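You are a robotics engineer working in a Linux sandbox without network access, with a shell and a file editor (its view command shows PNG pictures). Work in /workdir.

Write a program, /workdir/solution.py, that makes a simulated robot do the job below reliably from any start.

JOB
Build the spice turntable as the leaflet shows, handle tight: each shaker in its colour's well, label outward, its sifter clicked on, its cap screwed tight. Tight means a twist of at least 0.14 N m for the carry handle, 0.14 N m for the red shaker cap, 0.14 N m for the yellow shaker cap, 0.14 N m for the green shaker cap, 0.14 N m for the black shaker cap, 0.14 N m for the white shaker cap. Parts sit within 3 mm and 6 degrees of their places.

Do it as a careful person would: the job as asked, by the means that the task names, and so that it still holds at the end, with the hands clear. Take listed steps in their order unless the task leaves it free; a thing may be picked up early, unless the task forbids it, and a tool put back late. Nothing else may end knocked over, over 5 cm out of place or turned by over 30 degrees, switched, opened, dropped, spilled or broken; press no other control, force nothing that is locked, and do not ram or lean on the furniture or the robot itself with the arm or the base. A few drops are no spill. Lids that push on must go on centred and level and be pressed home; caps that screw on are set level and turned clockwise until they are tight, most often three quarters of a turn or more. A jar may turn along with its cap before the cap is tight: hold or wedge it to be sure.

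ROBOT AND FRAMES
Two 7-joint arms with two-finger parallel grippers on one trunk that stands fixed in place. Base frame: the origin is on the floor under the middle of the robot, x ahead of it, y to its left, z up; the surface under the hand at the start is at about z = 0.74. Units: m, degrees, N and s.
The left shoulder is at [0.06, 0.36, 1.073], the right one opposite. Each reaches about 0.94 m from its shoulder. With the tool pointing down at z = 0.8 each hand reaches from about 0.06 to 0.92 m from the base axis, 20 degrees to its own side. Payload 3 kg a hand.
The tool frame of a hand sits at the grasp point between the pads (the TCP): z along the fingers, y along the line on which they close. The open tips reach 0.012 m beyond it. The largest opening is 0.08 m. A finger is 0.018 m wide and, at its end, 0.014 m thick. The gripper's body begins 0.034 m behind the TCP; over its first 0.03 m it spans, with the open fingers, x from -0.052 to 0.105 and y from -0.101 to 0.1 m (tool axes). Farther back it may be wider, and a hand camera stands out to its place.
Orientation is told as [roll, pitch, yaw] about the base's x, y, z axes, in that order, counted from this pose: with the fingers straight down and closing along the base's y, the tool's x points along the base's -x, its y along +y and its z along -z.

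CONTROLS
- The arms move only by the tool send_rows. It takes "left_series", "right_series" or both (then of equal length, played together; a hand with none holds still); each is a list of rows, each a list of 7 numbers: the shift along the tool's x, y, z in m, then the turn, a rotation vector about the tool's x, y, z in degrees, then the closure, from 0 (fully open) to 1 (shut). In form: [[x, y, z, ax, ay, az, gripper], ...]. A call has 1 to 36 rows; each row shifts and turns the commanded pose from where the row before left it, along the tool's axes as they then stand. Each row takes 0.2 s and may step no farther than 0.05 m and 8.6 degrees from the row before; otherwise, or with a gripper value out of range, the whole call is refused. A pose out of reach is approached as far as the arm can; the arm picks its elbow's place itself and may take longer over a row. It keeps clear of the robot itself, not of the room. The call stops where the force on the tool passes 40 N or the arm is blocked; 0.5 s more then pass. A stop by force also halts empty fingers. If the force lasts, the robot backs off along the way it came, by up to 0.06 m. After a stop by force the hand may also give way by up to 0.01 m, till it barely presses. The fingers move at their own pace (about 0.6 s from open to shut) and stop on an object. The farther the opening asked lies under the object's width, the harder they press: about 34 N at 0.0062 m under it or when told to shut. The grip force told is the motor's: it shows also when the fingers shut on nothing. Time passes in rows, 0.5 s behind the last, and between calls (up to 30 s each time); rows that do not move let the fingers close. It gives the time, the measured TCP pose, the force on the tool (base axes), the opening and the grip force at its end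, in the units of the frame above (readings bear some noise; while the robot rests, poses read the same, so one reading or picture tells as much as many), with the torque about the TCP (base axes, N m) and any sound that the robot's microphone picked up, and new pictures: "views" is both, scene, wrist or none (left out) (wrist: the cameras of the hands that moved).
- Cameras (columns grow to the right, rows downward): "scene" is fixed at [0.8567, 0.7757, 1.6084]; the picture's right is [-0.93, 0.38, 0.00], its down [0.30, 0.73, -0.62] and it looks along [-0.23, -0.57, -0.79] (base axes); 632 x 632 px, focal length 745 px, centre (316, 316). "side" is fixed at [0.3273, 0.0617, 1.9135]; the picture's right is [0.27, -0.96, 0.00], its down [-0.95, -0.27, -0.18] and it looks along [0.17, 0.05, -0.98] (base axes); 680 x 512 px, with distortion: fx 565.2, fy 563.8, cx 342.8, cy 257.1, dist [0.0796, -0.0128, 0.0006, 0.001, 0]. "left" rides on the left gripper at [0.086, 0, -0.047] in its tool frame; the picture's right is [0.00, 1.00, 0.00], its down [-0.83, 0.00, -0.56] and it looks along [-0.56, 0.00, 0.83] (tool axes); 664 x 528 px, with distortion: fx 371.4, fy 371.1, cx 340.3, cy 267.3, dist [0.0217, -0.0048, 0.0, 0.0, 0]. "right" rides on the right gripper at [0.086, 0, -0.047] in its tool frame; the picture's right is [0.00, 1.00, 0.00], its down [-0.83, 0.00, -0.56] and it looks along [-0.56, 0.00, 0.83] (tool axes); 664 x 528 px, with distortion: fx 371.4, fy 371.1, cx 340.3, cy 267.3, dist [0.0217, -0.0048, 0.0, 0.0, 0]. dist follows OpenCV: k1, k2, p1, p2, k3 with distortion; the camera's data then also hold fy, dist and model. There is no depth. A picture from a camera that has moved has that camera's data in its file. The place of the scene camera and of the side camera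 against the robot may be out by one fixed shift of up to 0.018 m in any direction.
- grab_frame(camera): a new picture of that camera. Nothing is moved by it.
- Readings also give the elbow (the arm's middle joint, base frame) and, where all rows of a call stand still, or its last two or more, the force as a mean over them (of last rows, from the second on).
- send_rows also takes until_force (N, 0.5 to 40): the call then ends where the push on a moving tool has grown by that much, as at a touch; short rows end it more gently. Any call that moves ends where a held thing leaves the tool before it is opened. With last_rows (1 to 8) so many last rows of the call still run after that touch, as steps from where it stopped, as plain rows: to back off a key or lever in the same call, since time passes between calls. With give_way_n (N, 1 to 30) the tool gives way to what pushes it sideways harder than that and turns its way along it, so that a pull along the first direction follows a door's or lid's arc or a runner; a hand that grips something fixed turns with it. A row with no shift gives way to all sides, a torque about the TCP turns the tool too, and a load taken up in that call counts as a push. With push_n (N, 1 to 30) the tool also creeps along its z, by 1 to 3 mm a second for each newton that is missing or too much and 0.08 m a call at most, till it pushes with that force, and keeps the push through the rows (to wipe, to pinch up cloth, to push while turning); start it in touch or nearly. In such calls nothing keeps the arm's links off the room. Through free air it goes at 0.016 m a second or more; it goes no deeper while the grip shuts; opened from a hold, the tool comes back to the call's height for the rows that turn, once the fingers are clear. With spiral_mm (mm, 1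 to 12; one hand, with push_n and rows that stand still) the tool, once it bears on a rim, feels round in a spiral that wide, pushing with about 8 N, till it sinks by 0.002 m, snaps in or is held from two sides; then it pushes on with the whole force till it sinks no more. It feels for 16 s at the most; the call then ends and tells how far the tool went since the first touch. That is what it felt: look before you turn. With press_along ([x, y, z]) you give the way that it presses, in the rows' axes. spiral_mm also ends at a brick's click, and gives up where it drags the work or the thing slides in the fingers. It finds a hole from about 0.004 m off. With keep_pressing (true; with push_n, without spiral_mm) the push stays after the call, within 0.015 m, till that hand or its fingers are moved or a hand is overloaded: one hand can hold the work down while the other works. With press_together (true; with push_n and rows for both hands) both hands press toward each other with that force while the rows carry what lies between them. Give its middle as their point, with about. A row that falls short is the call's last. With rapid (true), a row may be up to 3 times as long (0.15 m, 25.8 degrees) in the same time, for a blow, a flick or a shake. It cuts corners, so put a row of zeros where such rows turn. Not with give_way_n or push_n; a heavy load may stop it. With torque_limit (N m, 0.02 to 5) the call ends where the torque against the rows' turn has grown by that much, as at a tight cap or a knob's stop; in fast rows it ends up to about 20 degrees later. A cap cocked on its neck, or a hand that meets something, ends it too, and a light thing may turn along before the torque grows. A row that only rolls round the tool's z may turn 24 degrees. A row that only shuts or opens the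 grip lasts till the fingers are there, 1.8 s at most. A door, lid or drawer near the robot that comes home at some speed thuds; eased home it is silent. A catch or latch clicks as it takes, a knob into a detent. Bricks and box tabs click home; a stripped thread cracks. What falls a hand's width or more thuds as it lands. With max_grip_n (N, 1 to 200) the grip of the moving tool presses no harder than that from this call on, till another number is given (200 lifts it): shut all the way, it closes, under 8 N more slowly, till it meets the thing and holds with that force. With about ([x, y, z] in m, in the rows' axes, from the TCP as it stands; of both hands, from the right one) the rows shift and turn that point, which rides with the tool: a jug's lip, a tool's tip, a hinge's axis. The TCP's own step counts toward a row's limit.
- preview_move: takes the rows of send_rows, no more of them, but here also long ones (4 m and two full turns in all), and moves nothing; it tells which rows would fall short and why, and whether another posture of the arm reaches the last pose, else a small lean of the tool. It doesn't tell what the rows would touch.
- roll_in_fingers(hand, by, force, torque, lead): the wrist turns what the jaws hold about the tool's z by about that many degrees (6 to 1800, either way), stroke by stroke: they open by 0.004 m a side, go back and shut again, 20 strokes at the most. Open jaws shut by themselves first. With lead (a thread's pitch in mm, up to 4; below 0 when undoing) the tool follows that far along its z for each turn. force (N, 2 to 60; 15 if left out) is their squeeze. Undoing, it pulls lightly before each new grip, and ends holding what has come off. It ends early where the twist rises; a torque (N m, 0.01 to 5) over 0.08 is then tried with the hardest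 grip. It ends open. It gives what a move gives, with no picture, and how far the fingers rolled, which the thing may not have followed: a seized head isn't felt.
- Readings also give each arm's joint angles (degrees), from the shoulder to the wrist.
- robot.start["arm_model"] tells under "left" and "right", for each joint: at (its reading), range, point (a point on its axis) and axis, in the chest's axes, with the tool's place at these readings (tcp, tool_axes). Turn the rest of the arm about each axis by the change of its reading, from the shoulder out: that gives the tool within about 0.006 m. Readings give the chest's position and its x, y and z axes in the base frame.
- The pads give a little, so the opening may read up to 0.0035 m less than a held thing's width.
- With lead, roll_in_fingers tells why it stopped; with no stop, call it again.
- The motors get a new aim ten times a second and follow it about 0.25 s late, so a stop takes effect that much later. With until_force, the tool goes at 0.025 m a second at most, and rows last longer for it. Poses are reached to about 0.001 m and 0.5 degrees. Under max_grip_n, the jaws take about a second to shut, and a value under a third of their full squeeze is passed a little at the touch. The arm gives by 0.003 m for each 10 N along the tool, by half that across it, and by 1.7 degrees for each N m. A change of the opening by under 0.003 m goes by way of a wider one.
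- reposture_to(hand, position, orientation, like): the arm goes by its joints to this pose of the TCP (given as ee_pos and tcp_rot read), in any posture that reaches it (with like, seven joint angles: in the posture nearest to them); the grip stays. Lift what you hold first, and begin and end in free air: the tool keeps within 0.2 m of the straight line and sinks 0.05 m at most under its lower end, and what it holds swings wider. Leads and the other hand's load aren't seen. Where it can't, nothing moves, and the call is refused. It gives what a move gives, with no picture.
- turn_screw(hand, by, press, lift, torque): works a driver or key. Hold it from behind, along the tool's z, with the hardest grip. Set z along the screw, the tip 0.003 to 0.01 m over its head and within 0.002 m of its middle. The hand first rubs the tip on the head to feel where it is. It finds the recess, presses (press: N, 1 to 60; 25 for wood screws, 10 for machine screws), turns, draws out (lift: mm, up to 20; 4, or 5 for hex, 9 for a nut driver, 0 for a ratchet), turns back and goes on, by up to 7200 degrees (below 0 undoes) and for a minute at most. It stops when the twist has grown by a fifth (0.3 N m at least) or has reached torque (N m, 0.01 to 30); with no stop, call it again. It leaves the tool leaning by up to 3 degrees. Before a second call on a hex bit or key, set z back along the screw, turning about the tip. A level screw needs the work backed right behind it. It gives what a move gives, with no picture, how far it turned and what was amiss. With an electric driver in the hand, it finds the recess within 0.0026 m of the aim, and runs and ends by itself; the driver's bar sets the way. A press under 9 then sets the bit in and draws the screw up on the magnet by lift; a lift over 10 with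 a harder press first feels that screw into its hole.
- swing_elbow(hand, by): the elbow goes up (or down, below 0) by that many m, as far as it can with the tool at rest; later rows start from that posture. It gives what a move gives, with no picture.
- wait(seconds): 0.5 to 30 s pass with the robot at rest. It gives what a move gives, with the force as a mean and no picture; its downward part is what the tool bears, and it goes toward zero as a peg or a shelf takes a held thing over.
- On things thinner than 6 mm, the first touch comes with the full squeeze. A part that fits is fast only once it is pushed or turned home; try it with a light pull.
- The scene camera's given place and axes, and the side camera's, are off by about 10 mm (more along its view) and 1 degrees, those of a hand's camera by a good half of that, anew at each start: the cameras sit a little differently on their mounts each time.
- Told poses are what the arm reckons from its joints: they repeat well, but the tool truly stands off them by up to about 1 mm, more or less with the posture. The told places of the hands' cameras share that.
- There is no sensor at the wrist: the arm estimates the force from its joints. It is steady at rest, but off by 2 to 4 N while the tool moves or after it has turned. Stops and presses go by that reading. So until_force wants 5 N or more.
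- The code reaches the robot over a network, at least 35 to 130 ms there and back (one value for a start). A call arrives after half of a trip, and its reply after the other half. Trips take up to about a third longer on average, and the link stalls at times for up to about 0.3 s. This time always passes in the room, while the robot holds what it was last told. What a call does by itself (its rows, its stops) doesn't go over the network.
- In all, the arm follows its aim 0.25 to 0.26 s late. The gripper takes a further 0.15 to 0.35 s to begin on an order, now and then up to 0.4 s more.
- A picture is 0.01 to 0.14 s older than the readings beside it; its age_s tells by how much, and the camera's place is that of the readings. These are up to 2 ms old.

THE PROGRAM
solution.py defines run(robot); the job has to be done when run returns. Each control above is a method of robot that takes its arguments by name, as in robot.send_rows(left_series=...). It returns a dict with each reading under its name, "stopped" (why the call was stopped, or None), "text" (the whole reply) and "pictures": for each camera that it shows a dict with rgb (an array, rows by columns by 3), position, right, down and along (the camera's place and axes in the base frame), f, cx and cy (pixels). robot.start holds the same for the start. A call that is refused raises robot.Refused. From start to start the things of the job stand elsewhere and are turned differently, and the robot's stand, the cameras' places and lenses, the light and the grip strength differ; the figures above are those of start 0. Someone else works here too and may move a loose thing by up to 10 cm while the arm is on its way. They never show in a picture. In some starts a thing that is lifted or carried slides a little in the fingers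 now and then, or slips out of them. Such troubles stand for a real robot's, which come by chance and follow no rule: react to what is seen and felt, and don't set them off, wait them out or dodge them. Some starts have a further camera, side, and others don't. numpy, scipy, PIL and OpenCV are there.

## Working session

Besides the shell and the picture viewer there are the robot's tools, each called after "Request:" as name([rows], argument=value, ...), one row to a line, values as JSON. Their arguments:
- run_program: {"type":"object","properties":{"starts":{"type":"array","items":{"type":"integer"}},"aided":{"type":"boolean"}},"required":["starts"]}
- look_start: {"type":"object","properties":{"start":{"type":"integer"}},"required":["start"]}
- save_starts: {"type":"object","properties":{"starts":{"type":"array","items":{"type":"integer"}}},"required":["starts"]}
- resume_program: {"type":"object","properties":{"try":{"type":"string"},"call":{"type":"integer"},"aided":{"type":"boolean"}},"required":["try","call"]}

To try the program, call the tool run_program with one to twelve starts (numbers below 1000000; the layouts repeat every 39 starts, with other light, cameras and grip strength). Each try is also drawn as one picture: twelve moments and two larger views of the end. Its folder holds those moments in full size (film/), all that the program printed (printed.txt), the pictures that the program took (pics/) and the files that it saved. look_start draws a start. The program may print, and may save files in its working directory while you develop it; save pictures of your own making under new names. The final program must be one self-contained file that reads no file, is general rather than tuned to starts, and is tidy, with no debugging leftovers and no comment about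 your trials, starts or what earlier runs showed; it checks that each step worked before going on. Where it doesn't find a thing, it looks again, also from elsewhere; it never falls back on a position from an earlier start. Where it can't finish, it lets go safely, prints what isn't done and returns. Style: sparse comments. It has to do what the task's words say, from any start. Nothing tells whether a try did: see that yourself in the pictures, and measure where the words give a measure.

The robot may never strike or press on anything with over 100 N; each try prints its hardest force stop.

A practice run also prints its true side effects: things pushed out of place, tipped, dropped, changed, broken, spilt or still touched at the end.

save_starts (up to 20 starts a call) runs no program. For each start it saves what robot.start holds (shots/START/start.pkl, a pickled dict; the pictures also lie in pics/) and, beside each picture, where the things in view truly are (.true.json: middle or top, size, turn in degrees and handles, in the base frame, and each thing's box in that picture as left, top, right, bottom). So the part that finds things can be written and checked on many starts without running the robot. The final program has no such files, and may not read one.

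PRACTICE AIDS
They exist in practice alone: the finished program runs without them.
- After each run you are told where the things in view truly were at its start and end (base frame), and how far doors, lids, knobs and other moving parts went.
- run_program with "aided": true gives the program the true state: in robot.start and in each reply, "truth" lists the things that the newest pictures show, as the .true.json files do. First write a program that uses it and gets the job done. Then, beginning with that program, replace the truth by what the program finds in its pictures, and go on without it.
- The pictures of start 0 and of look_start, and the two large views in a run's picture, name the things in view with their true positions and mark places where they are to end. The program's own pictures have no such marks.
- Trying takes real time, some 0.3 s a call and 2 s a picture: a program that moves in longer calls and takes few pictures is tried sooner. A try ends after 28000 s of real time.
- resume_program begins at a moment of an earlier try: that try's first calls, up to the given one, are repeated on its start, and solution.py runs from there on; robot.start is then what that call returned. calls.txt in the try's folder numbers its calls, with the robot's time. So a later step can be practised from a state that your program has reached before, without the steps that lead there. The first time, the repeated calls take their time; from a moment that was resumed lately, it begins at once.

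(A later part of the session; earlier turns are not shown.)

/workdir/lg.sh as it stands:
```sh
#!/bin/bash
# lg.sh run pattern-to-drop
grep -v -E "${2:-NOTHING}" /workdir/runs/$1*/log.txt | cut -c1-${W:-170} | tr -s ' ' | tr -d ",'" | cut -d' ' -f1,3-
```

```bash
cd /workdir && cat src/f_hand.py src/g_plan.py
```

```text
# ---------------------------------------------------------------- the hands

# width between the pads, height of the pinch on the part, its depth beyond the TCP, squeeze
Grip = namedtuple("Grip", "width pinch depth force")
GRIPS = {
    "ring": Grip(0.056, 0.005, 0.0085, 25),
    "deck": Grip(0.028, 0.020, 0.003, 200),
    "shaker": Grip(0.042, 0.054, 0.002, 30),
    "sifter": Grip(0.034, 0.005, 0.0083, 20),
    "cap": Grip(0.042, 0.010, 0.005, 20),
    "handle": Grip(0.032, 0.099, 0.001, 200),
}
FULL_OPENING = 0.08
LENS = np.array([0.086, 0.0, -0.047])
GAZE = np.array([-0.562, 0.0, 0.827])
GRIPPER = Shape(Solid((20, 101), -60, -34), Solid((32, 103), -105, -60), Solid(48, -280, -105), Solid(88, -165, -120),
                *(Solid(half, low, high, place=Pose(X * x / 1000)) for x, half, low, high in
                  ((-36, (16, 28), -115, -45), (50, (20, 12), -120, -55), (88, (18, 18), -80, -34))))
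GRIPPER_SKIN = np.vstack([body.skin(0.011 if body.place.p[2] > -0.1 else 0.025) for body in GRIPPER.bodies])


class Hand:
    """One arm, moved through tool poses; it keeps track of the commanded pose."""

    def __init__(self, robot, name):
        self.robot, self.name = robot, name
        self.side = 1 if name == "left" else -1
        self.shoulder = np.add(robot.start["chest position"], [0.06, 0.36 * self.side, 0.0])
        self.snapped = False
        self.note(robot.start)
        self.aim, self.readings, self.opening = self.pose, 1, self.width
        self.mount, self.cast = Pose(), np.zeros(3)
        self.load, self.hold, self.first_sight = None, None, None
        self.rest = Pose(self.shoulder + (0.3, 0.2 * self.side, -0.02), tool_axes(20.0 * self.side))

    def note(self, reply):
        def read(key):
            return np.array(reply[f"{self.name}_{key}"], float)
        axes = Rotation.from_euler("xyz", read("tcp_rot"), degrees=True).as_matrix()
        self.pose = Pose(read("ee_pos"), axes @ DOWN)
        self.force, self.torque = read("wrist_force"), read("torque")
        self.width = float(read("gripper_width"))
        self.stopped = reply.get("stopped") or ""
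        self.snapped |= any("heard" in line and "snap" in line for line in reply["text"].splitlines())

    @property
    def holds(self):
        return bool(self.load) and self.width > GRIPS[self.load.kind].width / 4

    def resync(self):
        self.aim, self.readings = self.pose, 1

    def swivel(self, pose):
        """The tool's yaw, counted from the middle of the last joint's range."""
        yaw = Pose(pose.p, pose.R @ DOWN).yaw
        return wrap(yaw - self.easy_yaw(pose.p))

    def easy_yaw(self, p):
        return heading(p - self.shoulder) - 45.0 * self.side

    def wrist(self, pose):
        flange = pose.p - 0.207 * pose.axis
        out = flange - self.shoulder
        return flange - 0.088 * unit(out - (out @ pose.axis) * pose.axis)

    def reaches(self, pose, spare=0.0):
        stretch = np.linalg.norm(self.wrist(pose) - self.shoulder)
        return 0.24 < stretch < 0.708 - spare and abs(self.swivel(pose)) < 155

    def between(self, a, b, step, angle):
        """Poses from a to b, turning the way round that the last joint allows."""
        yaws = [self.swivel(e) + self.easy_yaw(e.p) for e in (a, b)]
        leans = [lean_of(-e.axis) for e in (a, b)]
        sweep = np.hypot(yaws[1] - yaws[0], np.linalg.norm(leans[1] - leans[0]))
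        count = int(max(np.linalg.norm(b.p - a.p) / step, sweep / angle)) + 1
        while True:
            poses = [Pose(a.p + (b.p - a.p) * t,
                          turn(leans[0] + (leans[1] - leans[0]) * t)
                          @ tool_axes(yaws[0] + (yaws[1] - yaws[0]) * t))
                     for t in np.linspace(0, 1, count + 1)]
            least = min(np.trace(p.R.T @ q.R) for p, q in zip(poses, poses[1:]))
            if least >= 1 + 2 * np.cos(np.radians(angle)):
                return poses[1:]
            count += 1

    def rows(self, path, step, angle):
        """Rows for a path of poses and finger openings."""
        rows, here, opening = [], self.aim, self.opening
        for stop in path:
            if isinstance(stop, Pose):
                poses = self.between(here, stop, step, angle)
            else:
                poses, opening = [here], stop
            for pose in poses:
                change = here.inverse() @ pose
                spin = Rotation.from_matrix(change.R).as_rotvec(degrees=True)
                closure = np.clip(1 - opening / FULL_OPENING, 0, 1)
                rows.append([round(float(v), 6) for v in (*change.p, *spin, closure)])
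                here = pose
        return rows, here, opening

    def can_follow(self, *path):
        rows = self.rows(path, 0.2, 40.0)[0]
        try:
            reply = self.robot.preview_move(**{self.name + "_series": rows})
        except self.robot.Refused:
            return False
        return "every row is in reach" in reply["text"]

    def send(self, *path, step=0.045, angle=8.4, free=False, **options):
        """Runs the path, and tells whether it ran to its end."""
        rows, self.aim, self.opening = self.rows(path, step, angle)
        for first in range(0, len(rows), 36):
            self.note(self.robot.send_rows(**{self.name + "_series": rows[first:first + 36]}, **options))
            if self.stopped:
                break
        miss = self.aim.inverse() @ self.pose
        spin = Rotation.from_matrix(miss.R).as_rotvec(degrees=True)
        astray = np.linalg.norm(miss.p) > 0.007 or np.linalg.norm(spin) > 3.5
        if self.stopped and "asked" not in self.stopped or not self.stopped and (astray or free and np.linalg.norm(miss.p) > 0.003): log("   stop", self.name, self.stopped[:120], mm(miss.p), spin.round(1), self.force)  #D
        if self.stopped or astray or free and np.linalg.norm(miss.p) > 0.002:
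            self.resync()
        elif free:
            self.readings = min(self.readings + 1, 5)
            self.aim = self.aim @ Pose(miss.p / self.readings, turn(spin / self.readings))
        if self.load and not self.holds:
            raise Trouble(f"the {self.load.name} slipped out of the fingers")
        return not (self.stopped or astray)

    def move(self, *path):
        pace = {} if self.load else {"step": 0.07, "angle": 18, "rapid": True}
        if not self.send(*path, path[-1], free=True, **pace):
            raise Trouble(f"the {self.name} hand did not get where it should")

    def feel(self, goal, force, slow=0.004):
        """Moves toward the goal, over the last stretch slowly, and tells whether something was met."""
        way = self.aim.p - goal.p
        near = goal.shifted(unit(way) * min(slow, np.linalg.norm(way)))
        self.send(near, *self.between(near, goal, 0.0015, 8), step=0.005, until_force=force)
        return bool(self.stopped)

    def press(self, depth):
        """Presses down against the arm's give, and tells the height at which the tool was held up, if it was."""
        self.send(self.aim.shifted(-Z * depth), step=0.0015)
        height, given = self.pose.p[2], self.pose.p[2] - self.aim.p[2]
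        log("   press", round(given * 1000, 1), self.force, self.snapped)  #D
        if given < 0.001:
            return None
        self.send(self.aim.at_height(height - 0.0003))
        return height

    def land(self, goal):
        """Lowers the load toward the goal, and tells how far above it the load came to rest."""
        while self.aim.p[2] > goal.p[2] - 0.004:
            self.feel(goal.shifted(-Z * 0.004), 6, 0.007)
            height = self.press(0.0025)
            if height is not None:
                return height - goal.p[2]
        return self.pose.p[2] - goal.p[2]

    def shut(self, force):
        self.send(0.0, max_grip_n=force)
        self.readings = 1

    def open(self, opening):
        self.load = None
        self.send(opening)
        self.readings = 1

    def look(self):
        reply = self.robot.grab_frame(camera=self.name)
        keep(reply, self)  #D
        return View(reply["pictures"][self.name], self)

    def viewpoint(self, target, yaw, pitch, distance):
        R = tool_axes(yaw, pitch)
        return Pose(target - R @ (LENS + GAZE * distance), R)


# ---------------------------------------------------------------- planning

Grasp = namedtuple("Grasp", "hand tool opening")


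def room(hand, tool, opening, things, load=None):
    """The least gap between the arm, with its load, and the things or the table."""
    body, tips = tool.out(GRIPPER_SKIN), tool.out(fingers(round(opening, 3)).skin)
    wrist = hand.wrist(tool)
    forearm = wrist + np.outer((0, 0.05, 0.1, 0.15), unit(hand.shoulder + Z * 0.1 - wrist))
    low = tips if load is None else np.vstack([tips, tool.out(load)])
    gaps = [body[:, 2].min() - TABLE - 0.002, wrist[2] - TABLE - 0.085]
    grazing = tips[:, 2].min() < TABLE + 0.0005
    for thing in things:
        if thing.kind == "board":
            gaps.append(thing.distance(body).min() - 0.002)
            grazing |= thing.distance(tips).min() < 0.0005
        elif apart(thing.middle, tool.p) < thing.shape.radius + 0.33:
            top, near = thing.skin[:, 2].max() + 0.03, thing.shape.radius + thing.shape.height + 0.03
            for points, pad in ((body, 0.002), (low, 0.0), (forearm, 0.08)):
                points = points[(points[:, 2] < top + pad) & (np.abs(points - thing.middle).max(1) < near + pad)]
                if len(points):
                    gaps.append(thing.distance(points).min() - pad)
    return -1.0 if grazing else min(gaps)


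def backed_off(tool, distance):
    """The tool moved upward in the plane of its pads."""
    return tool.shifted(unit(Z - tool.R[2, 1] * tool.R[:, 1]) * distance)


def grasp_options(thing, hand, skew):
    """Tool poses at the thing that lie within skew degrees of its axis, each with a cost."""
    grip, axis = GRIPS[thing.kind], thing.pose.axis
    lying = thing.pose.tilt > 60
    nudges = [(0, 0, 0), (0, 0, 1.5)]
    if skew > 30:
        nudges += [(0, 0, 3), (0, 0, 4.5), (0, 5, 0), (0, -5, 0), (0, 5, 3), (0, -5, 3)]
    if lying and thing.kind == "shaker":
        nudges = [(along, 0, up) for along in (0, 6, -8) for up in (0, 4, 8)]
    for around in range(0, 360, 90 if thing.kind == "shaker" else 15):
        closing = thing.pose.R @ toward(around)
        if not thing.shape.period and thing.pose.tilt > 3:
            closing = turn(axis * around) @ unit(lean_of(axis))
        if abs(closing[2]) > (0.1 if lying else 0.33):
            continue
        down = unit(closing[2] * closing - Z)
        ways = [turn(closing * pitch) @ down for pitch in range(-55, 56, 5)]
        for way in [-axis] + [way for way in ways if np.cos(np.radians(skew)) <= -way @ axis < 0.9999]:
            off = np.degrees(np.arccos(np.clip(-way @ axis, -1, 1)))
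            tool = Pose(thing.pose.out(Z * grip.pinch) - way * grip.depth, np.c_[np.cross(closing, way), closing, way])
            if way[2] < -0.55 and hand.reaches(tool, 0.004):
                cost = abs(off - 50 * lying) / 10 + 6 * abs(closing[2]) + (hand.swivel(tool) / 130) ** 2
                for along, aside, up in nudges:
                    yield (cost + (abs(along) + abs(aside) + up) / (8 if lying else 2.5), hand,
                           tool.shifted((axis * along + tool.R[:, 0] * aside + Z * up) / 1000))


def grasps(thing, hands, things, skew):
    """Grasps with room for the hand, the best first."""
    width, waiting = GRIPS[thing.kind].width, []
    options = sorted((option for hand in hands for option in grasp_options(thing, hand, skew)), key=itemgetter(0))
    for cost, hand, tool in options[:2500] + [(np.inf, None, None)]:
        waiting.sort(key=itemgetter(0))
        while waiting and waiting[0][0] <= cost:
            yield waiting.pop(0)[1]
        if hand is None or thing.distance(tool.out(GRIPPER_SKIN)).min() < 0.002:
            continue
        for gap in (0.005,) if thing.kind == "deck" else (0.008, 0.003):
            spare = room(hand, tool, width + 2 * gap, things)
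            if spare > 0.001:
                spare = min(spare, room(hand, backed_off(tool, 0.03), width + 2 * gap, things))
            if spare > 0.001:
                tight = max(0.012 - spare, 0) * 300 + (0.008 - gap) * 300
                waiting.append((cost + tight, Grasp(hand, tool, width + 2 * gap)))
            elif spare < -0.005:
                break


def deliveries(hand, thing, hold, seats, things, swivel=0.0):
    """Tool poses that bring the held thing to one of the seats, the best first."""
    def cost(tool):
        outward = abs(tool.axis @ toward(heading(tool.p - hand.shoulder)))
        return ((hand.swivel(tool) - swivel) / 130) ** 2 + 3 * outward ** 2

    tools = [seat @ hold.inverse() for seat in seats]
    for tool in sorted((tool for tool in tools if hand.reaches(tool, 0.004)), key=cost):
        if room(hand, tool, GRIPS[thing.kind].width + 0.01, things) > 0.005:
            yield tool


def any_way_round(seat):
    return [seat.spun(angle) for angle in range(0, 360, 15)]


def free_spots(scene, thing, hands):
    """Level places where the thing can be set down and taken up again, the best first."""
    board, radius = scene["board"], thing.shape.radius
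    spots = board.pose.out(np.array(list(product(np.arange(-0.29, 0.1, 0.02), np.arange(-0.38, 0.5, 0.02), [0]))))
    beyond = (np.abs(board.pose.into(spots)) - board.shape.solids[0].half)[:, :2].max(1)
    spots[:, 2] = np.where(beyond > 0, TABLE, BOARD)
    gap = np.min([other.distance(spots + Z * 0.01) for other in scene.others("board", thing.name)], axis=0)
    gap = np.minimum(gap, np.linalg.norm((spots - scene["foot"].pose.p)[:, :2], axis=1) - 0.12) - radius
    cost = np.linalg.norm(spots - thing.pose.p, axis=1) / 15 - np.minimum(gap, 0.09)
    chosen = []
    for i in np.argsort(cost):
        tools = [(hand, Pose(spots[i], tool_axes(hand.easy_yaw(spots[i])))) for hand in hands]
        if (gap[i] > 0.025 and abs(beyond[i]) > radius + 0.015 and all(apart(spots[i], spot) > 0.05 for spot in chosen)
                and all(hand.reaches(tool, 0.04) and apart(tool.p, hand.shoulder) > 0.36 for hand, tool in tools)):
            chosen.append(spots[i])
            yield Pose(spots[i])


def route(hand, start, goal, things, load=None):
    """A path over the top of the things."""
    def clear(path):
        poses = [pose for a, b in zip([start] + path, path) for pose in hand.between(a, b, 0.025, 14)]
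        return all(room(hand, pose, hand.width, things, load) > needed for pose in poses)

    needed = min(0.015, *(room(hand, end, hand.width, things, load) - 0.002 for end in (start, goal)))
    height = max(start.p[2], goal.p[2])
    lowest = np.vstack([GRIPPER_SKIN[::5], Z * 0.015] + ([] if load is None else [load]))
    hang = max(-(lowest @ pose.R[2]).min() for pose in [start] + hand.between(start, goal, 1.0, 20))
    safe = TABLE + 0.145 + hang if apart(start.p, goal.p) > 0.1 else 0.0
    if min(start.p[2], goal.p[2]) >= safe and clear([goal]):
        return [goal]
    for z in max(height, safe) + np.arange(0, 0.2, 0.025):
        path = [within_reach(hand, end.at_height(z)) for end in (start, goal) if z > end.p[2] + 0.001] + [goal]
        if clear(path):
            return path
    raise Trouble("there is no free way for the hand")


def within_reach(hand, tool, spare=0.004):
    for _ in range(20):
        if np.linalg.norm(hand.wrist(tool) - hand.shoulder) < 0.708 - spare:
            break
        tool = tool.shifted(-0.005 * toward(heading(tool.p - hand.shoulder)))
    return tool
```

```bash
cd /workdir && cat src/h_work.py
```

```text
# ---------------------------------------------------------------- looking and handling

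# camera places over the left half of the table: x, y, the tool's yaw and pitch
SURVEY = ((0.47, 0.54, 0, 30), (0.47, 0.32, 0, 30), (0.47, 0.10, 0, 30), (0.61, 0.10, 0, 14), (0.62, 0.32, 0, 14),
          (0.62, 0.54, 0, 14), (0.75, 0.48, 75, 26), (0.78, 0.26, 75, 26), (0.76, 0.04, 75, 26))
TABLE_PATCH = (0.24, -0.62), (1.02, 0.8)


class Worker:
    """Looks at things, takes them up and sets them down."""

    def __init__(self, robot):
        self.robot, self.scene = robot, Scene()
        self.hands = [Hand(robot, "left"), Hand(robot, "right")]
        self.main = self.hands[0]
        self.mounted, self.done = [], ["foot"]

    def loose(self):
        return self.scene.others("board", "leaflet", "foot", *self.mounted)

    def make_way(self, hand):
        for other in self.hands:
            if other is not hand and apart(other.pose.p, other.rest.p) > 0.02:
                self.travel(other, other.rest)

    def can_follow(self, hand, *path):
        if all(pose.tilt > 168 for pose in path):
            return True
        self.make_way(hand)
        return hand.can_follow(*path)

    def travel(self, hand, goal, opening=None):
        if goal is not hand.rest:
            self.make_way(hand)
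        things = [thing for thing in self.scene.others() if thing is not hand.load]
        load = hand.hold.out(hand.load.shape.skin) if hand.load else None
        path = route(hand, hand.aim, goal, things, load)
        if opening is not None and abs(opening - hand.opening) > 0.001:
            path.insert(max(len(path) - 1, 1), opening)
        hand.move(*path)

    def look_from(self, hand, tools, count):
        """Views from the first of the tool poses that the hand can take."""
        things = [thing for thing in self.scene.others() if thing is not hand.load]
        load = hand.hold.out(hand.load.shape.skin) if hand.load else None
        views = []
        for tool in tools:
            if len(views) < count and hand.reaches(tool, 0.004) and room(hand, tool, hand.width, things, load) > 0.01:
                self.travel(hand, tool)
                views.append(hand.look())
        return views

    def sweep(self, shift=(0.0, 0.0, 0.0)):
        views = []
        for hand in sorted(self.hands, key=lambda hand: hand is self.main):
            tools = [hand.viewpoint(np.add((x, y * hand.side, TABLE + 0.36), shift), yaw * hand.side, pitch, 0.0)
                     for x, y, yaw, pitch in SURVEY]
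            views += self.look_from(hand, tools, len(tools))
        return views

    def circle(self, hand, point, count, distance=0.26):
        """Views of a point from several sides."""
        sides = ((0, 5), (60, 25), (-60, 25), (-120, 10), (120, 10), (0, -12), (40, -10), (-40, -10), (-165, 35))
        ahead = heading(point - hand.shoulder)
        return self.look_from(hand, [hand.viewpoint(point, ahead + yaw * hand.side, pitch, distance)
                                     for yaw, pitch in sides], count)

    def survey(self):
        for hand in self.hands:
            self.travel(hand, hand.rest, FULL_OPENING)
        views = self.sweep()
        feet = [fit(foot, views, LEVEL, reaches=(12, 8, 6))
                for foot in Relief(views, *TABLE_PATCH).candidates("foot", stances("foot"), 4)]
        ring = toward(np.arange(0, 360, 10.0)) * 0.045 + Z * 0.018
        foot = min(feet, key=lambda foot: np.abs(paint(foot.pose.out(ring), views)[:2]).sum(), default=None)
        if foot is None:
            raise Trouble("the foot is not to be seen")
        self.main = hand = min(self.hands, key=lambda hand: apart(hand.shoulder, foot.pose.p))
        over = foot.pose.p - 0.04 * toward(heading(foot.pose.p - hand.shoulder))
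        for height, swivels in ((0.24, (135, 45, -45, -135)), (0.115, (-135, -45, 45, 135))):
            tool = within_reach(hand, Pose(at(over, TABLE + height), tool_axes(hand.easy_yaw(over))), 0.006)
            views += self.look_from(hand, [tool.spun(swivel) for swivel in swivels], 4)
        if calibrate(self.hands, views, foot) < 300:
            raise Trouble("the cameras' views do not agree")
        for hand in self.hands:
            hand.cast = paint(foot.pose.out(ring), [view for view in views if view.hand is hand]) * (1, 1, 0)
            log("mount", mm(hand.mount.p), Rotation.from_matrix(hand.mount.R).as_rotvec(degrees=True).round(2), len(views))  #D
        relief = Relief(views, *TABLE_PATCH)
        self.scene.find_furniture(views, relief)
        if self.scene.find(PARTS, views, relief):
            self.search()
        for thing in self.scene.others(): report("found", thing)  #D
        for thing in self.scene.others():
            if thing.kind == "shaker":
                self.read_label(thing, views)

    def search(self, near=None):
        """Looks for what is missing or has moved: near a place first, then all over the table."""
        if near is not None:
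            hand = min(self.hands, key=lambda hand: apart(hand.shoulder, near) - 0.1 * (hand is self.main))
            views = self.circle(hand, at(near, TABLE), 4, 0.33)
            if not self.review(views, near[:2] - 0.22, near[:2] + 0.22):
                return
        for shift in ((-0.03, 0.04, -0.03), (-0.07, -0.05, 0.03)):
            if not self.review(self.sweep(shift), *TABLE_PATCH):
                return

    def review(self, views, low, high):
        scene = self.scene
        missing = [name for name in PARTS if name not in scene.things]
        for thing in self.loose():
            others = scene.others(thing.name)
            if (sum(view.shows(thing.skin[::9] + Z * 0.001, others).mean() > 0.8 for view in views) > 1
                    and fit(Thing(thing.kind, thing.pose), views, (1, 1, 1, 1, 1, 1), others, (3, 2, 2)).match < 0.33):
                missing.append(thing.name)
        log("review", missing)  #D
        left = scene.find(missing, views, Relief(views, low, high))
        for name in set(missing) - set(left): report("refound", scene[name])  #D
        return left

    def read_label(self, shaker, views):
        """Turns the shaker's frame so that x points out through its label, if the views tell where that is."""
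        prints = print_on_faces(shaker, views, self.scene.others(shaker.name))
        ranked = np.sort(np.nan_to_num(prints))
        log("label", shaker.name, prints.round(2))  #D
        if ranked[-1] > 0.09 + ranked[-2]:
            side = np.nanargmax(prints)
        elif ranked[-1] < 0.03 and np.isnan(prints).sum() == 1:
            side = np.isnan(prints).argmax()
        else:
            return
        shaker.pose, shaker.labelled = shaker.pose @ Pose(R=turn(Z * 90 * side)), True

    def find_label(self, shaker):
        hand, views = self.main, []
        tools = [hand.viewpoint(shaker.middle, shaker.pose.yaw + side, -8, 0.2) for side in range(0, 360, 45)]
        tools = tools[1::4] + tools[3::4] + tools[::2]
        for tool in tools:
            fresh = self.look_from(hand, [tool], 1)
            if fresh:
                views += fresh
                self.confirm(shaker, views)
                self.read_label(shaker, views)
            if shaker.labelled:
                return

    def confirm(self, thing, views):
        """Measures a loose thing anew, and searches for it if it is no longer there."""
        slack = (3, 3, 0.1, 0.01, 0.01, 3) if thing.pose.tilt < 3 else (3, 3, 0.3, 2, 2, 3)
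        seen = refit(thing, views, slack, self.scene.others(thing.name))
        log("  confirm", thing.name, mm(seen.middle - thing.middle), round(seen.match, 2), len(views))  #D
        if seen.match < 0.33 or apart(seen.middle, thing.middle) > 0.006:
            self.lose(thing)
        thing.pose, thing.match = seen.pose, seen.match

    def lose(self, thing):
        del self.scene.things[thing.name]
        self.search(thing.middle)
        raise Trouble(f"the {thing.name} was not where it should be")

    def steep_view(self, hand, tool, rise):
        """A view from nearly above what lies under the tool pose."""
        back, aside = (unit(tool.R[:, i] * (1, 1, 0)) for i in (0, 1))
        shifts = ((-0.05, 0), (-0.03, 0.035), (-0.03, -0.035), (0, 0.045), (0, -0.045), (0.02, 0.03), (0.02, -0.03))
        return self.look_from(hand, [tool.shifted(back * x + aside * y + Z * z)
                                     for z in (rise, rise + 0.04) for x, y in shifts], 1)

    def pick(self, thing, grasp):
        hand, tool, opening = grasp
        grip, before = GRIPS[thing.kind], thing.pose
        clear = thing.skin[:, 2].max() - tool.p[2] + 0.018
        log("pick", thing.name, hand.name, "tool", tool.p.round(3), "swivel", round(hand.swivel(tool)), "lean", lean_of(-tool.axis).round(), "open", round(opening, 3))  #D
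        views = self.steep_view(hand, tool, clear + 0.06)
        if views:
            self.confirm(thing, views)
        self.travel(hand, backed_off(tool, clear + 0.015), opening)
        last = hand.look()
        self.confirm(thing, [last])
        self.confirm(thing, views + [last])
        report("  seen", thing)  #D
        if thing.kind == "shaker":
            tool = thing.pose @ before.inverse() @ tool
        else:
            tool = tool.shifted(thing.pose.out(Z * grip.pinch) - before.out(Z * grip.pinch))
        hand.move(backed_off(tool, clear))
        if hand.feel(tool, 9) and hand.pose.p[2] > tool.p[2] + 0.003:
            raise Trouble(f"the fingers met something beside the {thing.name}")
        hand.shut(grip.force)
        log("  shut", hand.width, mm(tool.into(hand.pose.p)), hand.force)  #D
        if abs(hand.width - grip.width + 0.001) > 0.004:
            raise Trouble(f"the fingers did not get hold of the {thing.name}")
        hold = hand.pose.inverse() @ thing.pose
        hand.load, hand.hold = thing, hold.shifted(-Y * hold.out(Z * grip.pinch)[1])
        hand.first_sight, hand.snapped = sight_of_load(hand.look(), thing.kind, hand.hold, 0.3), False
        hand.send(within_reach(hand, hand.aim.shifted(Z * 0.04)), step=0.015)

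    def check_hold(self, hand, view):
        """Measures how far the load has slid in the fingers since they shut, and tells whether that worked."""
        thing, (first, quality) = hand.load, hand.first_sight
        hold, match = sight_of_load(view, thing.kind, first, 0.3)
        log("  hold", thing.name, mm(first.p - hand.hold.p), mm(hold.p - first.p), Rotation.from_matrix(hold.R @ first.R.T).as_rotvec(degrees=True).round(1), round(quality, 2), round(match, 2), "true-exp", truth_in(thing, view.tool, hand.hold))  #D
        if match < 0.75 * quality or np.linalg.norm(hold.p - first.p) > 0.0015:
            starts = [Pose((x / 1000, 0, z / 1000), turn(Y * pitch)) @ first
                      for x, z, pitch in product((0, -3, 3), (0, 3, 6, 9), (0, -6, 6))]
            hold, match = max((sight_of_load(view, thing.kind, start, 2) for start in starts), key=itemgetter(1))
            log("  SLID", mm(hold.p - first.p), Rotation.from_matrix(hold.R @ first.R.T).as_rotvec(degrees=True).round(1), round(match, 2))  #D
            if match < 0.6 * quality:
                return False
            hand.hold, hand.first_sight = hold @ first.inverse() @ hand.hold, (hold, match)
        if thing.kind != "shaker":
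            hand.hold = hold
        view.load = Thing(thing.kind, view.tool @ hand.hold)
        return True

    def parking(self, hand, thing, hold):
        things = self.scene.others(thing.name)
        for spot in islice(free_spots(self.scene, thing, {hand, self.main}), 12):
            yield from islice(deliveries(hand, thing, hold, any_way_round(spot), things), 2)

    def set_down(self, hand):
        thing = hand.load
        known = self.check_hold(hand, hand.look())
        for tool in self.parking(hand, thing, hand.hold):
            if self.can_follow(hand, hand.aim.shifted(Z * 0.05), tool.shifted(Z * 0.15), tool):
                break
        else:
            raise Trouble(f"there is no place to set the {thing.name} down")
        log("set down", thing.name, tool.p.round(3), "swivel", round(hand.swivel(tool)), "lean", lean_of(-tool.axis).round())  #D
        self.travel(hand, tool.shifted(Z * (0.025 if known else 0.05)))
        high = hand.land(tool)
        log("  landed", round(high * 1000, 1))  #D
        thing.pose = tool @ hand.hold
        self.let_go(hand)

    def let_go(self, hand):
        if not hand.opening:
            hand.open(min(hand.width + 0.012, FULL_OPENING))
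        hand.send(backed_off(hand.aim, 0.05), step=0.025)

    def way_aside(self, thing, things):
        """A grasp with which the thing can be stood upright on a free spot."""
        for grasp in islice(grasps(thing, self.hands, things, 76), 40):
            hand, tool = grasp.hand, grasp.tool
            end = next(self.parking(hand, thing, tool.inverse() @ thing.pose), None)
            if end and self.can_follow(hand, tool.shifted(Z * 0.08), tool, tool.shifted(Z * 0.08),
                                       end.shifted(Z * 0.15), end):
                return grasp
        return None

    def move_aside(self, thing):
        """Moves the thing, or else a neighbour that is in the way, to a free spot within the main hand's reach."""
        scene = self.scene
        grasp = self.way_aside(thing, scene.others(thing.name))
        if grasp is None:
            def hindrance(other):
                freed = next(grasps(thing, self.hands, scene.others(thing.name, other.name), 76), None)
                return freed is None, apart(other.middle, thing.middle)

            near = [other for other in self.loose() if other is not thing and apart(other.middle, thing.middle) < 0.17]
            ways = ((other, self.way_aside(other, scene.others(other.name))) for other in sorted(near, key=hindrance))
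            thing, grasp = next((way for way in ways if way[1]), (thing, None))
        if grasp is None:
            raise Trouble(f"there is no way to take hold of the {thing.name}")
        self.pick(thing, grasp)
        self.set_down(grasp.hand)
```

```bash
cd /workdir && cat src/i_build.py src/z_debug.py
```

```text
# ---------------------------------------------------------------- the job

# for each kind: how high it sits on its base, and how far it slides on from first touch
SEATS = {"ring": (0.018, 0.045), "deck": (0.027, 0.036), "shaker": (0.007, 0.018),
         "sifter": (0.076, 0.006), "cap": (-0.0025, 0.0115), "handle": (0.032, 0.004)}
Thread = namedtuple("Thread", "lead step strokes")
THREADS = {"cap": Thread(0.003, 42, 7), "handle": Thread(0.001, 90, 14)}
TIGHT = 0.22


class Builder(Worker):
    def base_of(self, thing):
        return self.scene[{"ring": "foot", "deck": "foot", "shaker": "deck", "handle": "deck",
                           "sifter": f"{thing.colour} shaker", "cap": f"{thing.colour} sifter"}[thing.kind]]

    def seat(self, thing):
        base = self.base_of(thing).pose
        if thing.kind == "shaker":
            base = base @ WELLS[thing.colour]
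        return base @ Pose(Z * SEATS[thing.kind][0])

    def delivery(self, thing, hold):
        seat, base = self.seat(thing), self.base_of(thing)
        seats = [seat] if thing.kind == "shaker" else any_way_round(seat)
        things = self.scene.others(thing.name, base.name, f"{thing.colour} shaker")
        swivel = 130.0 if thing.kind in ("cap", "handle") else 20.0 * self.main.side
        return next(deliveries(self.main, thing, hold, seats, things, swivel), None)

    def fetch(self, name):
        """Gets the thing into the main hand, held so that it can go to its seat."""
        for _ in range(4):
            if name not in self.scene.things:
                self.search()
            thing = self.scene[name]
            skew = 16 if thing.kind in ("ring", "deck") else 0
            for grasp in islice(grasps(thing, [self.main], self.scene.others(name), skew), 12):
                if thing.kind == "shaker" and not thing.labelled:
                    self.find_label(thing)
                    if not thing.labelled:
                        break
                if self.delivery(thing, grasp.tool.inverse() @ thing.pose) \
                        and self.can_follow(self.main, grasp.tool.shifted(Z * 0.1), grasp.tool):
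                    return self.pick(thing, grasp)
            self.move_aside(thing)
        raise Trouble(f"the {name} could not be taken up")

    def carry_along(self, base, pose):
        """Notes a new pose for a fitted part, and for all that sits on it."""
        for name in self.mounted:
            thing = self.scene[name]
            if self.base_of(thing) is base:
                self.carry_along(thing, pose @ base.pose.inverse() @ thing.pose)
        base.pose = pose

    def measure_base(self, base, views):
        others = [thing for thing in self.scene.others(base.name) if thing is not self.main.load]
        starts = [base.pose.spun(angle) for angle in range(-30, 31, 3)] if base.kind == "deck" else ()
        seen = refit(base, views, (3, 3, 0.1, 0.01, 0.01, 3), others, starts)
        log("  base", base.name, mm(seen.pose.p - base.pose.p), round(wrap(seen.pose.yaw - base.pose.yaw), 1), round(seen.match, 2), len(views))  #D
        if seen.match < 0.3:
            raise Trouble(f"the {base.name} is not where it was")
        self.carry_along(base, seen.pose)
        report("  true", base)  #D

    def aim_at_seat(self, thing):
        """Measures the held part and its seat, and returns the tool's pose with the part seated."""
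        hand, base, slide = self.main, self.base_of(thing), SEATS[thing.kind][1]
        tool = self.delivery(thing, hand.hold)
        if tool is None:
            raise Trouble(f"the seat of the {thing.name} is out of reach")
        views = [] if thing.kind == "deck" else self.steep_view(hand, tool, slide + 0.06)
        self.travel(hand, tool.shifted(Z * (slide + 0.025)))
        views.append(hand.look())
        if not self.check_hold(hand, views[-1]):
            raise Trouble(f"the {thing.name} does not sit well in the fingers")
        if thing.colour:
            self.measure_base(self.scene["deck"], views)
        if thing.kind not in ("deck", "shaker"):
            self.measure_base(base, views)
        seat = self.seat(thing)
        if thing.kind != "shaker":
            seat = seat.spun((tool @ hand.hold).yaw - seat.yaw)
        return seat @ hand.hold.inverse()

    def insert(self, thing):
        hand, slide = self.main, SEATS[thing.kind][1]
        for shifts in ([0 * X], [0 * X, *toward(np.arange(6) * 60.0) * 0.0017]):
            tool = self.aim_at_seat(thing)
            for shift in shifts:
                goal = tool.shifted(shift)
                hand.move(goal.shifted(Z * (slide + 0.004)))
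                log("  above", mm(hand.pose.p - goal.p))  #D
                high = hand.land(goal)
                log("  down", round(high * 1000, 1), mm(hand.pose.p - goal.p))  #D
                if abs(high) < 0.0045 and self.fasten(thing):
                    thing.pose = self.seat(thing)
                    return
                hand.move(hand.aim.at_height(goal.p[2] + slide + 0.004))
        raise Trouble(f"the {thing.name} did not go on")

    def fasten(self, thing):
        """Clicks a sifter on or starts the handle on its thread, and tells whether the part took hold."""
        hand = self.main
        if thing.kind == "sifter":
            for depth in (0.004, 0.006):
                if not hand.snapped:
                    hand.press(depth)
            return hand.snapped
        if thing.kind == "handle":
            self.stroke(thing)
            start = hand.aim
            before = hand.pose.p[2]
            hand.send(start.shifted(Z * 0.003), step=0.0015)
            risen = hand.pose.p[2] - before
            log("  pull", hand.force, round(risen * 1000, 1))  #D
            hand.send(start)
            return risen < 0.0018
        return True

    def twist(self, thing, readings=1):
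        """The twist against the hand. As the deck spins freely, a cap's twist also shows as a sideways push."""
        hand, twists = self.main, []
        for again in range(readings):
            if again:
                hand.note(self.robot.wait(seconds=0.6))
            push = np.cross(hand.force, thing.pose.p - self.scene["deck"].pose.p)[2]
            twists += [hand.torque[2], push] if thing.kind == "cap" else [hand.torque[2]]
        return np.mean(twists)

    def stroke(self, thing):
        """Turns the held part down its thread, in small steps where it resists, and tells whether the twist rose."""
        hand, thread = self.main, THREADS[thing.kind]
        twists, turned, wary, rise = {0: self.twist(thing)}, 0, 1, 0.0
        while rise < TIGHT + 0.06 and hand.swivel(hand.aim) > (-146 if wary else -130):
            step = 6 if wary else min(thread.step, hand.swivel(hand.aim) + 133)
            part = (hand.aim @ hand.hold).spun(-step).shifted(-Z * thread.lead * step / 360)
            went = hand.send(part @ hand.hold.inverse(), max_grip_n=200, **({} if wary else {"torque_limit": 0.2}))
            if wary and not went:
                raise Trouble(f"the {thing.name} could not be turned")
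            turned += step
            twists[turned] = self.twist(thing)
            earlier = [twist for angle, twist in twists.items() if angle <= max(turned - 28, 0)]
            rise = twists[turned] - np.mean(earlier[-2:])
            wary = 4 if not went else max(wary - 1, int(rise > 0.1))
        log("   tw", *("%d:%d" % (a, t * 100) for a, t in twists.items()))  #D
        return rise >= TIGHT + 0.06

    def follow(self, thing):
        """Checks from where the hand is that a fitted part is in place; a cap shows how far the deck has turned."""
        deck = self.scene["deck"]
        turns = range(-21, 7, 3) if thing.colour else ()
        seen = refit(thing, [self.main.look()], (2, 2, 1, 0.02, 0.02, 2), self.scene.others(*self.mounted),
                     [deck.pose.spun(angle) @ deck.pose.inverse() @ thing.pose.shifted(-Z * 0.001) for angle in turns])
        report(f"  follow {mm(seen.pose.p - thing.pose.p)}", seen)  #D
        if seen.match < 0.3 or seen.pose.p[2] > thing.pose.p[2] + 0.006:
            self.mounted.remove(thing.name)
            self.lose(thing)
        if thing.kind == "cap":
            angle = wrap(heading(seen.pose.p - deck.pose.p) - heading(thing.pose.p - deck.pose.p))
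            self.carry_along(deck, deck.pose.spun(angle))
        if thing.kind in THREADS:
            thing.pose = seen.pose

    def screw(self, thing):
        """Turns the part until the twist rises, and falls again as the fingers let go."""
        hand, grip = self.main, GRIPS[thing.kind]
        for _ in range(THREADS[thing.kind].strokes):
            if hand.opening:
                pinch = thing.pose.out(Z * (grip.pinch + grip.depth))
                tool = Pose(pinch, tool_axes(hand.easy_yaw(pinch) + 135))
                if np.linalg.norm(hand.pose.p - pinch) > 0.015:
                    self.travel(hand, tool.shifted(Z * 0.04), grip.width + 0.014)
                    if hand.feel(tool, 9):
                        raise Trouble(f"the fingers met something beside the {thing.name}")
                hand.move(Pose(pinch, hand.aim.R), tool)
                hand.shut(200)
                if abs(hand.width - grip.width + 0.001) > 0.003:
                    raise Trouble(f"the fingers lost the {thing.name}")
                hand.hold = Pose(R=DOWN)
            rose = self.stroke(thing)
            wound = self.twist(thing, 2)
            hand.open(grip.width + 0.014)
            twist = wound - self.twist(thing, 2)
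            log("  stroke to %.0f twist %.2f" % (hand.swivel(hand.pose), twist), rose, truth_of(thing))  #D
            self.follow(thing)
            if rose and twist > TIGHT:
                self.let_go(hand)
                return
        raise Trouble(f"the {thing.name} did not get tight")

    def install(self, name):
        hand = self.main
        if name not in self.mounted:
            if name in ("ring", "deck"):
                self.clear_round_foot()
            self.fetch(name)
            self.insert(hand.load)
            self.mounted.append(name)
        thing = self.scene[name]
        if thing.kind in THREADS:
            return self.screw(thing)
        self.let_go(hand)
        self.follow(thing)
        if thing.kind == "deck":
            self.measure_base(thing, self.circle(hand, thing.middle, 2))

    def stretch(self, point):
        return np.linalg.norm(self.main.wrist(Pose(at(point, TABLE + 0.13), DOWN)) - self.main.shoulder)

    def spin_deck(self, colours):
        """Turns the deck by a seated shaker, to bring the wells of these colours within reach."""
        hand, deck = self.main, self.scene["deck"]

        def turned(pose, angle):
            return deck.pose.spun(angle) @ deck.pose.inverse() @ pose

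        def cost(angle):
            wells = [turned(deck.pose @ WELLS[colour], angle).p for colour in colours]
            return sum(max(self.stretch(well) - 0.675, 0) for well in wells) + abs(angle) * 1e-5

        shakers = [self.scene[name] for name in self.mounted if name.endswith("shaker")]
        for angle, shaker, side in product(sorted(range(-170, 171, 10), key=cost), shakers, range(0, 360, 90)):
            hold = Pose(Z * 0.062, tool_axes(side))
            arc = np.linspace(0, angle, abs(angle) // 5 + 1)
            tools = [turned(shaker.pose @ hold, step) for step in arc]
            if (all(hand.reaches(tool, 0.008) for tool in tools)
                    and all(room(hand, tool, 0.054, self.scene.others(*self.mounted)) > 0.005 for tool in tools[::2])):
                break
        else:
            raise Trouble("the deck cannot be turned")
        log("spin", angle, shaker.name, side)  #D
        views = self.steep_view(hand, tools[0], 0.1)
        self.travel(hand, tools[0].shifted(Z * 0.055), 0.054)
        views.append(hand.look())
        self.measure_base(deck, views)
        start = self.seat(shaker) @ hold
        if hand.feel(start, 9):
            raise Trouble(f"the fingers met something beside the {shaker.name}")
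        hand.shut(15)
        hand.send(*(turned(start, step) for step in arc[1:]))
        log("  spun", hand.force, hand.torque)  #D
        self.let_go(hand)
        for thing in [self.scene[name] for name in self.mounted if self.scene[name].colour] + [deck]:
            thing.pose = turned(thing.pose, angle)
        self.measure_base(deck, self.steep_view(hand, hand.aim, 0.05) or [hand.look()])

    def clear_round_foot(self):
        """Moves away the parts that the finished turntable would hem in, and measures the foot."""
        foot = self.scene["foot"]
        ghost = Thing("turntable", foot.pose)

        def hemmed_in(thing):
            things, skew = self.scene.others(thing.name) + [ghost], 76 if thing.pose.tilt > 60 else 20
            return apart(thing.middle, ghost.middle) < 0.2 and thing.kind not in ("ring", "deck") and (
                ghost.distance(thing.skin).min() < 0.008 or not next(grasps(thing, self.hands, things, skew), None))

        for _ in range(8):
            thing = next(filter(hemmed_in, self.loose()), None)
            if thing is None:
                break
            self.move_aside(thing)
        self.confirm(foot, self.circle(self.main, foot.middle, 2, 0.22))
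        if "ring" in self.mounted:
            self.scene["ring"].pose = self.seat(self.scene["ring"])

    def attempt(self, step, *arguments):
        """Does a step, and after trouble clears the hands and does it again."""
        for tries_left in reversed(range(6)):
            try:
                self.free_hands()
                return step(*arguments)
            except (Trouble, self.robot.Refused) as trouble:
                log("TROUBLE", trouble)  #D
                if not tries_left:
                    raise Trouble(trouble) from None

    def free_hands(self):
        for hand in self.hands:
            thing = hand.load
            if thing is None or thing.name in self.mounted:
                if not hand.opening or room(hand, hand.pose, hand.width, self.scene.others()) < 0.012:
                    hand.resync()
                    self.let_go(hand)
                continue
            held = hand.holds
            hand.resync()
            hand.load = thing if held else None
            hand.send(within_reach(hand, hand.aim.shifted(Z * 0.05)), step=0.02)
            if held:
                self.set_down(hand)
            else:
                hand.open(FULL_OPENING)
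                del self.scene.things[thing.name]
                self.search(hand.pose.p)

    def install_next(self, kind):
        """Fits the part of this kind that is the easiest to reach."""
        def stretch(name):
            return self.stretch((self.scene["deck"].pose @ WELLS[name.split()[0]]).p) if kind in COLOURED else 0

        names = [name for name in PARTS if name.endswith(kind) and name not in self.done]
        names = [name for name in names if name in self.mounted] or names
        if min(map(stretch, names)) > 0.695:
            self.spin_deck([name.split()[0] for name in names])
        name = min(names, key=stretch)
        self.install(name)
        self.done.append(name)

    def build(self):
        if not restore(self): self.attempt(self.survey)  #D
        #F self.attempt(self.survey)
        for name in PARTS[len(self.done):]:
            checkpoint(self)  #D
            self.attempt(self.install_next, name.split()[-1])

    def withdraw(self):
        for hand in self.hands:
            self.travel(hand, hand.rest)


def run(robot):
    robot = Logged(robot)  #D
    builder = Builder(robot)
    try:
        builder.build()
        final_look(builder)  #D
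    except Trouble as trouble:
        print("Stopped:", trouble)
    try:
        builder.attempt(builder.withdraw)
    except Trouble as trouble:
        print("The hands are not clear:", trouble)
    left = [name for name in PARTS if name not in builder.done]
    print("Not fitted: " + ", ".join(left) if left else "The turntable is built.")
    log("END")  #D


import pickle, time, os
_D = dict(truth={}, calls=0, t=0.0, t0=time.time(), cpu=0)
np.set_printoptions(suppress=True, linewidth=200)
_N = {'turntable foot':'foot','bearing ring':'ring','turntable deck':'deck','chili shaker':'red shaker','mustard shaker':'yellow shaker','dill shaker':'green shaker','pepper shaker':'black shaker','garlic shaker':'white shaker','carry handle':'handle'}
class Logged:
    def __init__(s, r): s.r = r; s.start = r.start; s.Refused = r.Refused
    def __getattr__(s, n):
        def f(**k):
            _D['calls'] += 1; r = getattr(s.r, n)(**k); _D['t'] = r.get('time_s', _D['t'])
            if n == 'preview_move' and 'every row is in reach' not in r['text']: log('   preview', r['text'][:150].replace('\n', ' '))
            h = [l for l in r['text'].split('\n') if 'heard' in l and 'snap' not in l]
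            if h: log('   HEARD', h)
            _D['truth'].update({_N.get(t['name'], t['name'].replace('shaker cap', 'cap')): t for t in r.get('truth', [])})
            return r
        return f
def mm(v): return '[' + ' '.join('%.1f' % (x * 1000) for x in v) + ']'
def log(*a):
    with open('log.txt', 'a') as f: print('%d %.0f' % (_D['calls'], _D['t']), *a, file=f)
    if a[0] == 'END': print('sim', _D['t'], 'real', round(time.time() - _D['t0']), 'cpu', round(time.process_time()), 'calls', _D['calls'])
def keep(reply, hand):
    with open('views.pkl', 'ab') as f: pickle.dump(dict(call=_D['calls'], hand=hand.name, tool=(hand.pose.p, hand.pose.R), width=hand.width, load=hand.load and (hand.load.name, hand.hold.p, hand.hold.R), truth=dict(_D['truth']), pic={k: v for k, v in reply['pictures'][hand.name].items() if k != 'rgb'}), f)
def report(tag, k):
    t = _D['truth'].get(k.name)
    log(tag, k.name, k.middle.round(3), 'tilt %.0f match %.2f' % (k.pose.tilt, k.match), *(('err', mm(k.middle - t['centre']), 'tilt', t['tilt'], 'dyaw %.0f' % (wrap(k.pose.yaw - t['yaw'] + 90) * (k.shape.period > 0))) if t else ()))
def truth_in(k, tool, hold):
    t = _D['truth'].get(k.name)
    return t and (mm(tool.into(np.array(t['centre'])) - hold.out(Z * k.shape.height / 2)), t['tilt'])
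def truth_of(k):
    T = _D['truth']; t = T.get(k.name); s = T.get(f'{k.colour} shaker')
    return t and (t['centre'], t['yaw'], t['tilt'], s and s['yaw'], T['deck']['yaw']) or ''
def heard(hand): return [l for l in hand.text.split('\n') if 'heard' in l]
def checkpoint(b):
    st = dict(things={n: (k.kind, k.colour, k.pose.p, k.pose.R, k.labelled) for n, k in b.scene.things.items()}, mounted=list(b.mounted), done=list(b.done), hands=[(h.mount.p, h.mount.R, h.cast) for h in b.hands], main=b.hands.index(b.main), calls=_D['calls'])
    pickle.dump(st, open('state_%d.pkl' % _D['calls'], 'wb')); log('checkpoint')
def final_look(b):
    b.travel(b.main, b.main.aim.shifted(Z * .01), FULL_OPENING); vs = b.circle(b.main, b.scene['deck'].middle + Z * .03, 3, .27)
    cv2.imwrite('final.jpg', np.hstack([v.rgb[20:420, 120:560, ::-1] for v in vs]))
def restore(b):
    if not RESUME: return False
    st = pickle.load(open(RESUME, 'rb')); _D['calls'] = st['calls']; b.mounted = st['mounted']; b.done = st.get('done') or ['foot'] + b.mounted; b.main = b.hands[st['main']]
    for n, (kind, c, p, R, l) in st['things'].items(): b.scene.things[n] = Thing(kind, Pose(p, R), c); b.scene[n].labelled = l
    for h, (p, R, c) in zip(b.hands, st['hands']): h.mount = Pose(p, R); h.cast = c
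    return True
```

```bash
cd /workdir && ./lg.sh 025_start0 "checkpoint|above|press" | cut -c1-150 | head -90
```

```text
51 foot top 0.7713709894315504 [-0. -0.26 -0.26 -0. 0.53 0.09 -0.41 -0.47 -1.33 0.58 -0.35 0. -0.05]
51 mount [0.0 -3.7 -1.7] [-0.08 0.51 0.11] 24
51 mount [-4.0 -5.4 -11.9] [ 0.52 -0.37 -0.03] 24
51 found board [0.64 0.121 0.746] tilt 0 match 0.63
51 found leaflet [0.882 0.241 0.867] tilt 52 match 0.59
51 found foot [0.69 0.12 0.782] tilt 0 match 0.67 err [0.4 0.0 -1.8] tilt 0 dyaw 0
51 found deck [0.668 0.475 0.766] tilt 0 match 0.68 err [0.1 -0.0 -0.1] tilt 0 dyaw 0
51 found ring [0.706 0.27 0.757] tilt 0 match 0.86 err [0.3 -0.0 0.5] tilt 0 dyaw 0
51 found white cap [ 0.768 -0.184 0.763] tilt 0 match 0.83
51 found green cap [ 0.769 -0.293 0.75 ] tilt 0 match 0.88 err [-0.1 -0.1 0.3] tilt 0 dyaw 0
51 found red cap [0.563 0.051 0.762] tilt 0 match 0.85 err [0.1 0.1 0.2] tilt 0 dyaw -0
51 found black cap [ 0.602 -0.179 0.762] tilt 0 match 0.79 err [-0.0 0.1 0.4] tilt 0 dyaw 0
51 found yellow cap [ 0.625 -0.275 0.757] tilt 22 match 0.81 err [0.0 -0.1 0.4] tilt 21 dyaw -0
51 found handle [0.761 0.006 0.808] tilt 0 match 0.73
51 found white sifter [ 0.451 -0.035 0.745] tilt 0 match 0.82
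51 found yellow sifter [ 0.336 -0.006 0.745] tilt 0 match 0.78 err [0.6 -0.2 0.9] tilt 0 dyaw 0
51 found green sifter [ 0.665 -0.013 0.756] tilt 0 match 0.87 err [0.1 -0.0 0.5] tilt 0 dyaw 0
51 found red sifter [0.406 0.095 0.745] tilt 0 match 0.88 err [0.3 -0.0 0.6] tilt 0 dyaw 0
51 found black sifter [ 0.693 -0.224 0.757] tilt 0 match 0.79 err [-0.1 -0.2 0.8] tilt 0 dyaw -0
51 found yellow shaker [ 0.744 -0.063 0.793] tilt 0 match 0.57 err [0.2 -0.1 0.2] tilt 0 dyaw 90
51 found red shaker [0.46 0.032 0.781] tilt 0 match 0.62 err [-0.1 0.0 0.1] tilt 0 dyaw -1
51 found white shaker [0.462 0.208 0.782] tilt 0 match 0.48 err [0.3 0.9 0.9] tilt 0 dyaw 2
51 found black shaker [0.594 0.286 0.793] tilt 0 match 0.48 err [0.1 0.0 0.1] tilt 0 dyaw 180
51 found green shaker [ 0.451 -0.242 0.782] tilt 0 match 0.33 err [-3.8 -3.4 -3.3] tilt 17 dyaw 179
51 label yellow shaker [ nan -0. -0. 0.28]
51 label red shaker [0.2 nan nan nan]
51 label white shaker [0.18 nan nan 0. ]
51 label black shaker [ 0. -0. 0.28 0.03]
51 label green shaker [0.02 nan nan nan]
51 pick green sifter left tool [ 0.665 -0.013 0.765] swivel 46 lean [-0. 0. 0.] open 0.05
53 confirm green sifter [0.1 0.2 -0.0] 0.89 1
55 confirm green sifter [0.1 -0.1 -0.0] 0.91 1
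55 confirm green sifter [-0.0 0.0 -0.0] 0.9 2
55 seen green sifter [ 0.665 -0.013 0.756] tilt 0 match 0.90 err [0.3 0.1 0.4] tilt 0 dyaw 0
58 shut 0.0331 [0.4 -0.4 -0.3] [2.1 0.7 1.9]
61 hold green sifter [-0.1 0.3 0.0] [-0.1 -0.1 -0.1] [ 0. -0.1 -0. ] 0.87 0.81 true-exp ([-0.1 0.0 -0.1] 0)
61 set down green sifter [ 0.37 -0.139 0.754] swivel -2 lean [ 0. -0. 0.]
65 landed -0.3
71 confirm foot [-0.0 -0.3 -0.1] 0.67 2
71 pick ring left tool [0.706 0.27 0.766] swivel 7 lean [-0. 0. 0.] open 0.072
73 confirm ring [-0.1 0.3 -0.0] 0.86 1
75 confirm ring [-0.1 -0.1 -0.0] 0.88 1
75 confirm ring [0.1 0.1 -0.0] 0.87 2
75 seen ring [0.706 0.27 0.757] tilt 0 match 0.87 err [0.2 0.2 0.5] tilt 0 dyaw 0
78 shut 0.0536 [-0.1 0.2 -0.3] [ 0.5 -0.4 -0.6]
84 hold ring [-0.0 0.2 0.0] [0.1 0.1 -0.1] [ 0. -0.1 -0. ] 0.86 0.86 true-exp ([0.5 -0.4 0.0] 0)
84 base foot [0.1 0.2 -0.0] 0.0 0.7 2
84 true foot [0.691 0.12 0.782] tilt 0 match 0.67 err [0.5 -0.1 -1.9] tilt 0 dyaw 0
88 down 1.5 [0.2 0.5 1.5]
91 follow [0.2 0.3 1.4] ring [0.691 0.12 0.774] tilt 0 match 0.90 err [0.8 0.2 0.5] tilt 0 dyaw 0
95 confirm foot [-0.1 0.0 -0.1] 0.73 2
95 pick deck left tool [0.668 0.475 0.775] swivel 3 lean [0. 0. 0.] open 0.038
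97 confirm deck [0.4 -0.1 0.1] 0.81 1
99 confirm deck [-0.2 0.3 -0.0] 0.81 1
99 confirm deck [0.1 -0.1 -0.0] 0.78 2
99 seen deck [0.668 0.475 0.766] tilt 0 match 0.78 err [0.4 0.1 -0.1] tilt 0 dyaw 0
102 shut 0.0277 [0.2 -0.6 0.1] [0.4 3.5 0.2]
106 hold deck [-0.2 0.3 -0.4] [0.3 0.1 0.2] [-0. -0.1 -0. ] 0.84 0.82 true-exp ([0.7 0.0 -0.1] 0)
110 down 2.0 [-0.6 0.2 1.8]
113 follow [-0.2 -0.2 0.9] deck [0.69 0.12 0.792] tilt 0 match 0.29 err [1.2 -0.2 -0.6] tilt 0 dyaw -136
121 review [deck]
159 review [deck]
197 review [deck green shaker]
197 TROUBLE the deck was not where it should be
201 confirm foot [-0.8 -0.2 0.0] 0.22 2
209 review [foot deck green shaker]
247 review [foot deck green shaker]
247 refound green shaker [ 0.45 -0.242 0.781] tilt 0 match 0.37 err [-5.4 -3.4 -4.0] tilt 17 dyaw 178
285 review [foot deck green shaker]
285 refound green shaker [ 0.448 -0.244 0.782] tilt 0 match 0.33 err [-7.4 -5.3 -3.2] tilt 17 dyaw 177
285 TROUBLE the foot was not where it should be
285 TROUBLE the foot is not to be seen
285 TROUBLE the foot is not to be seen
285 TROUBLE the foot is not to be seen
285 TROUBLE the foot is not to be seen
287 END
```

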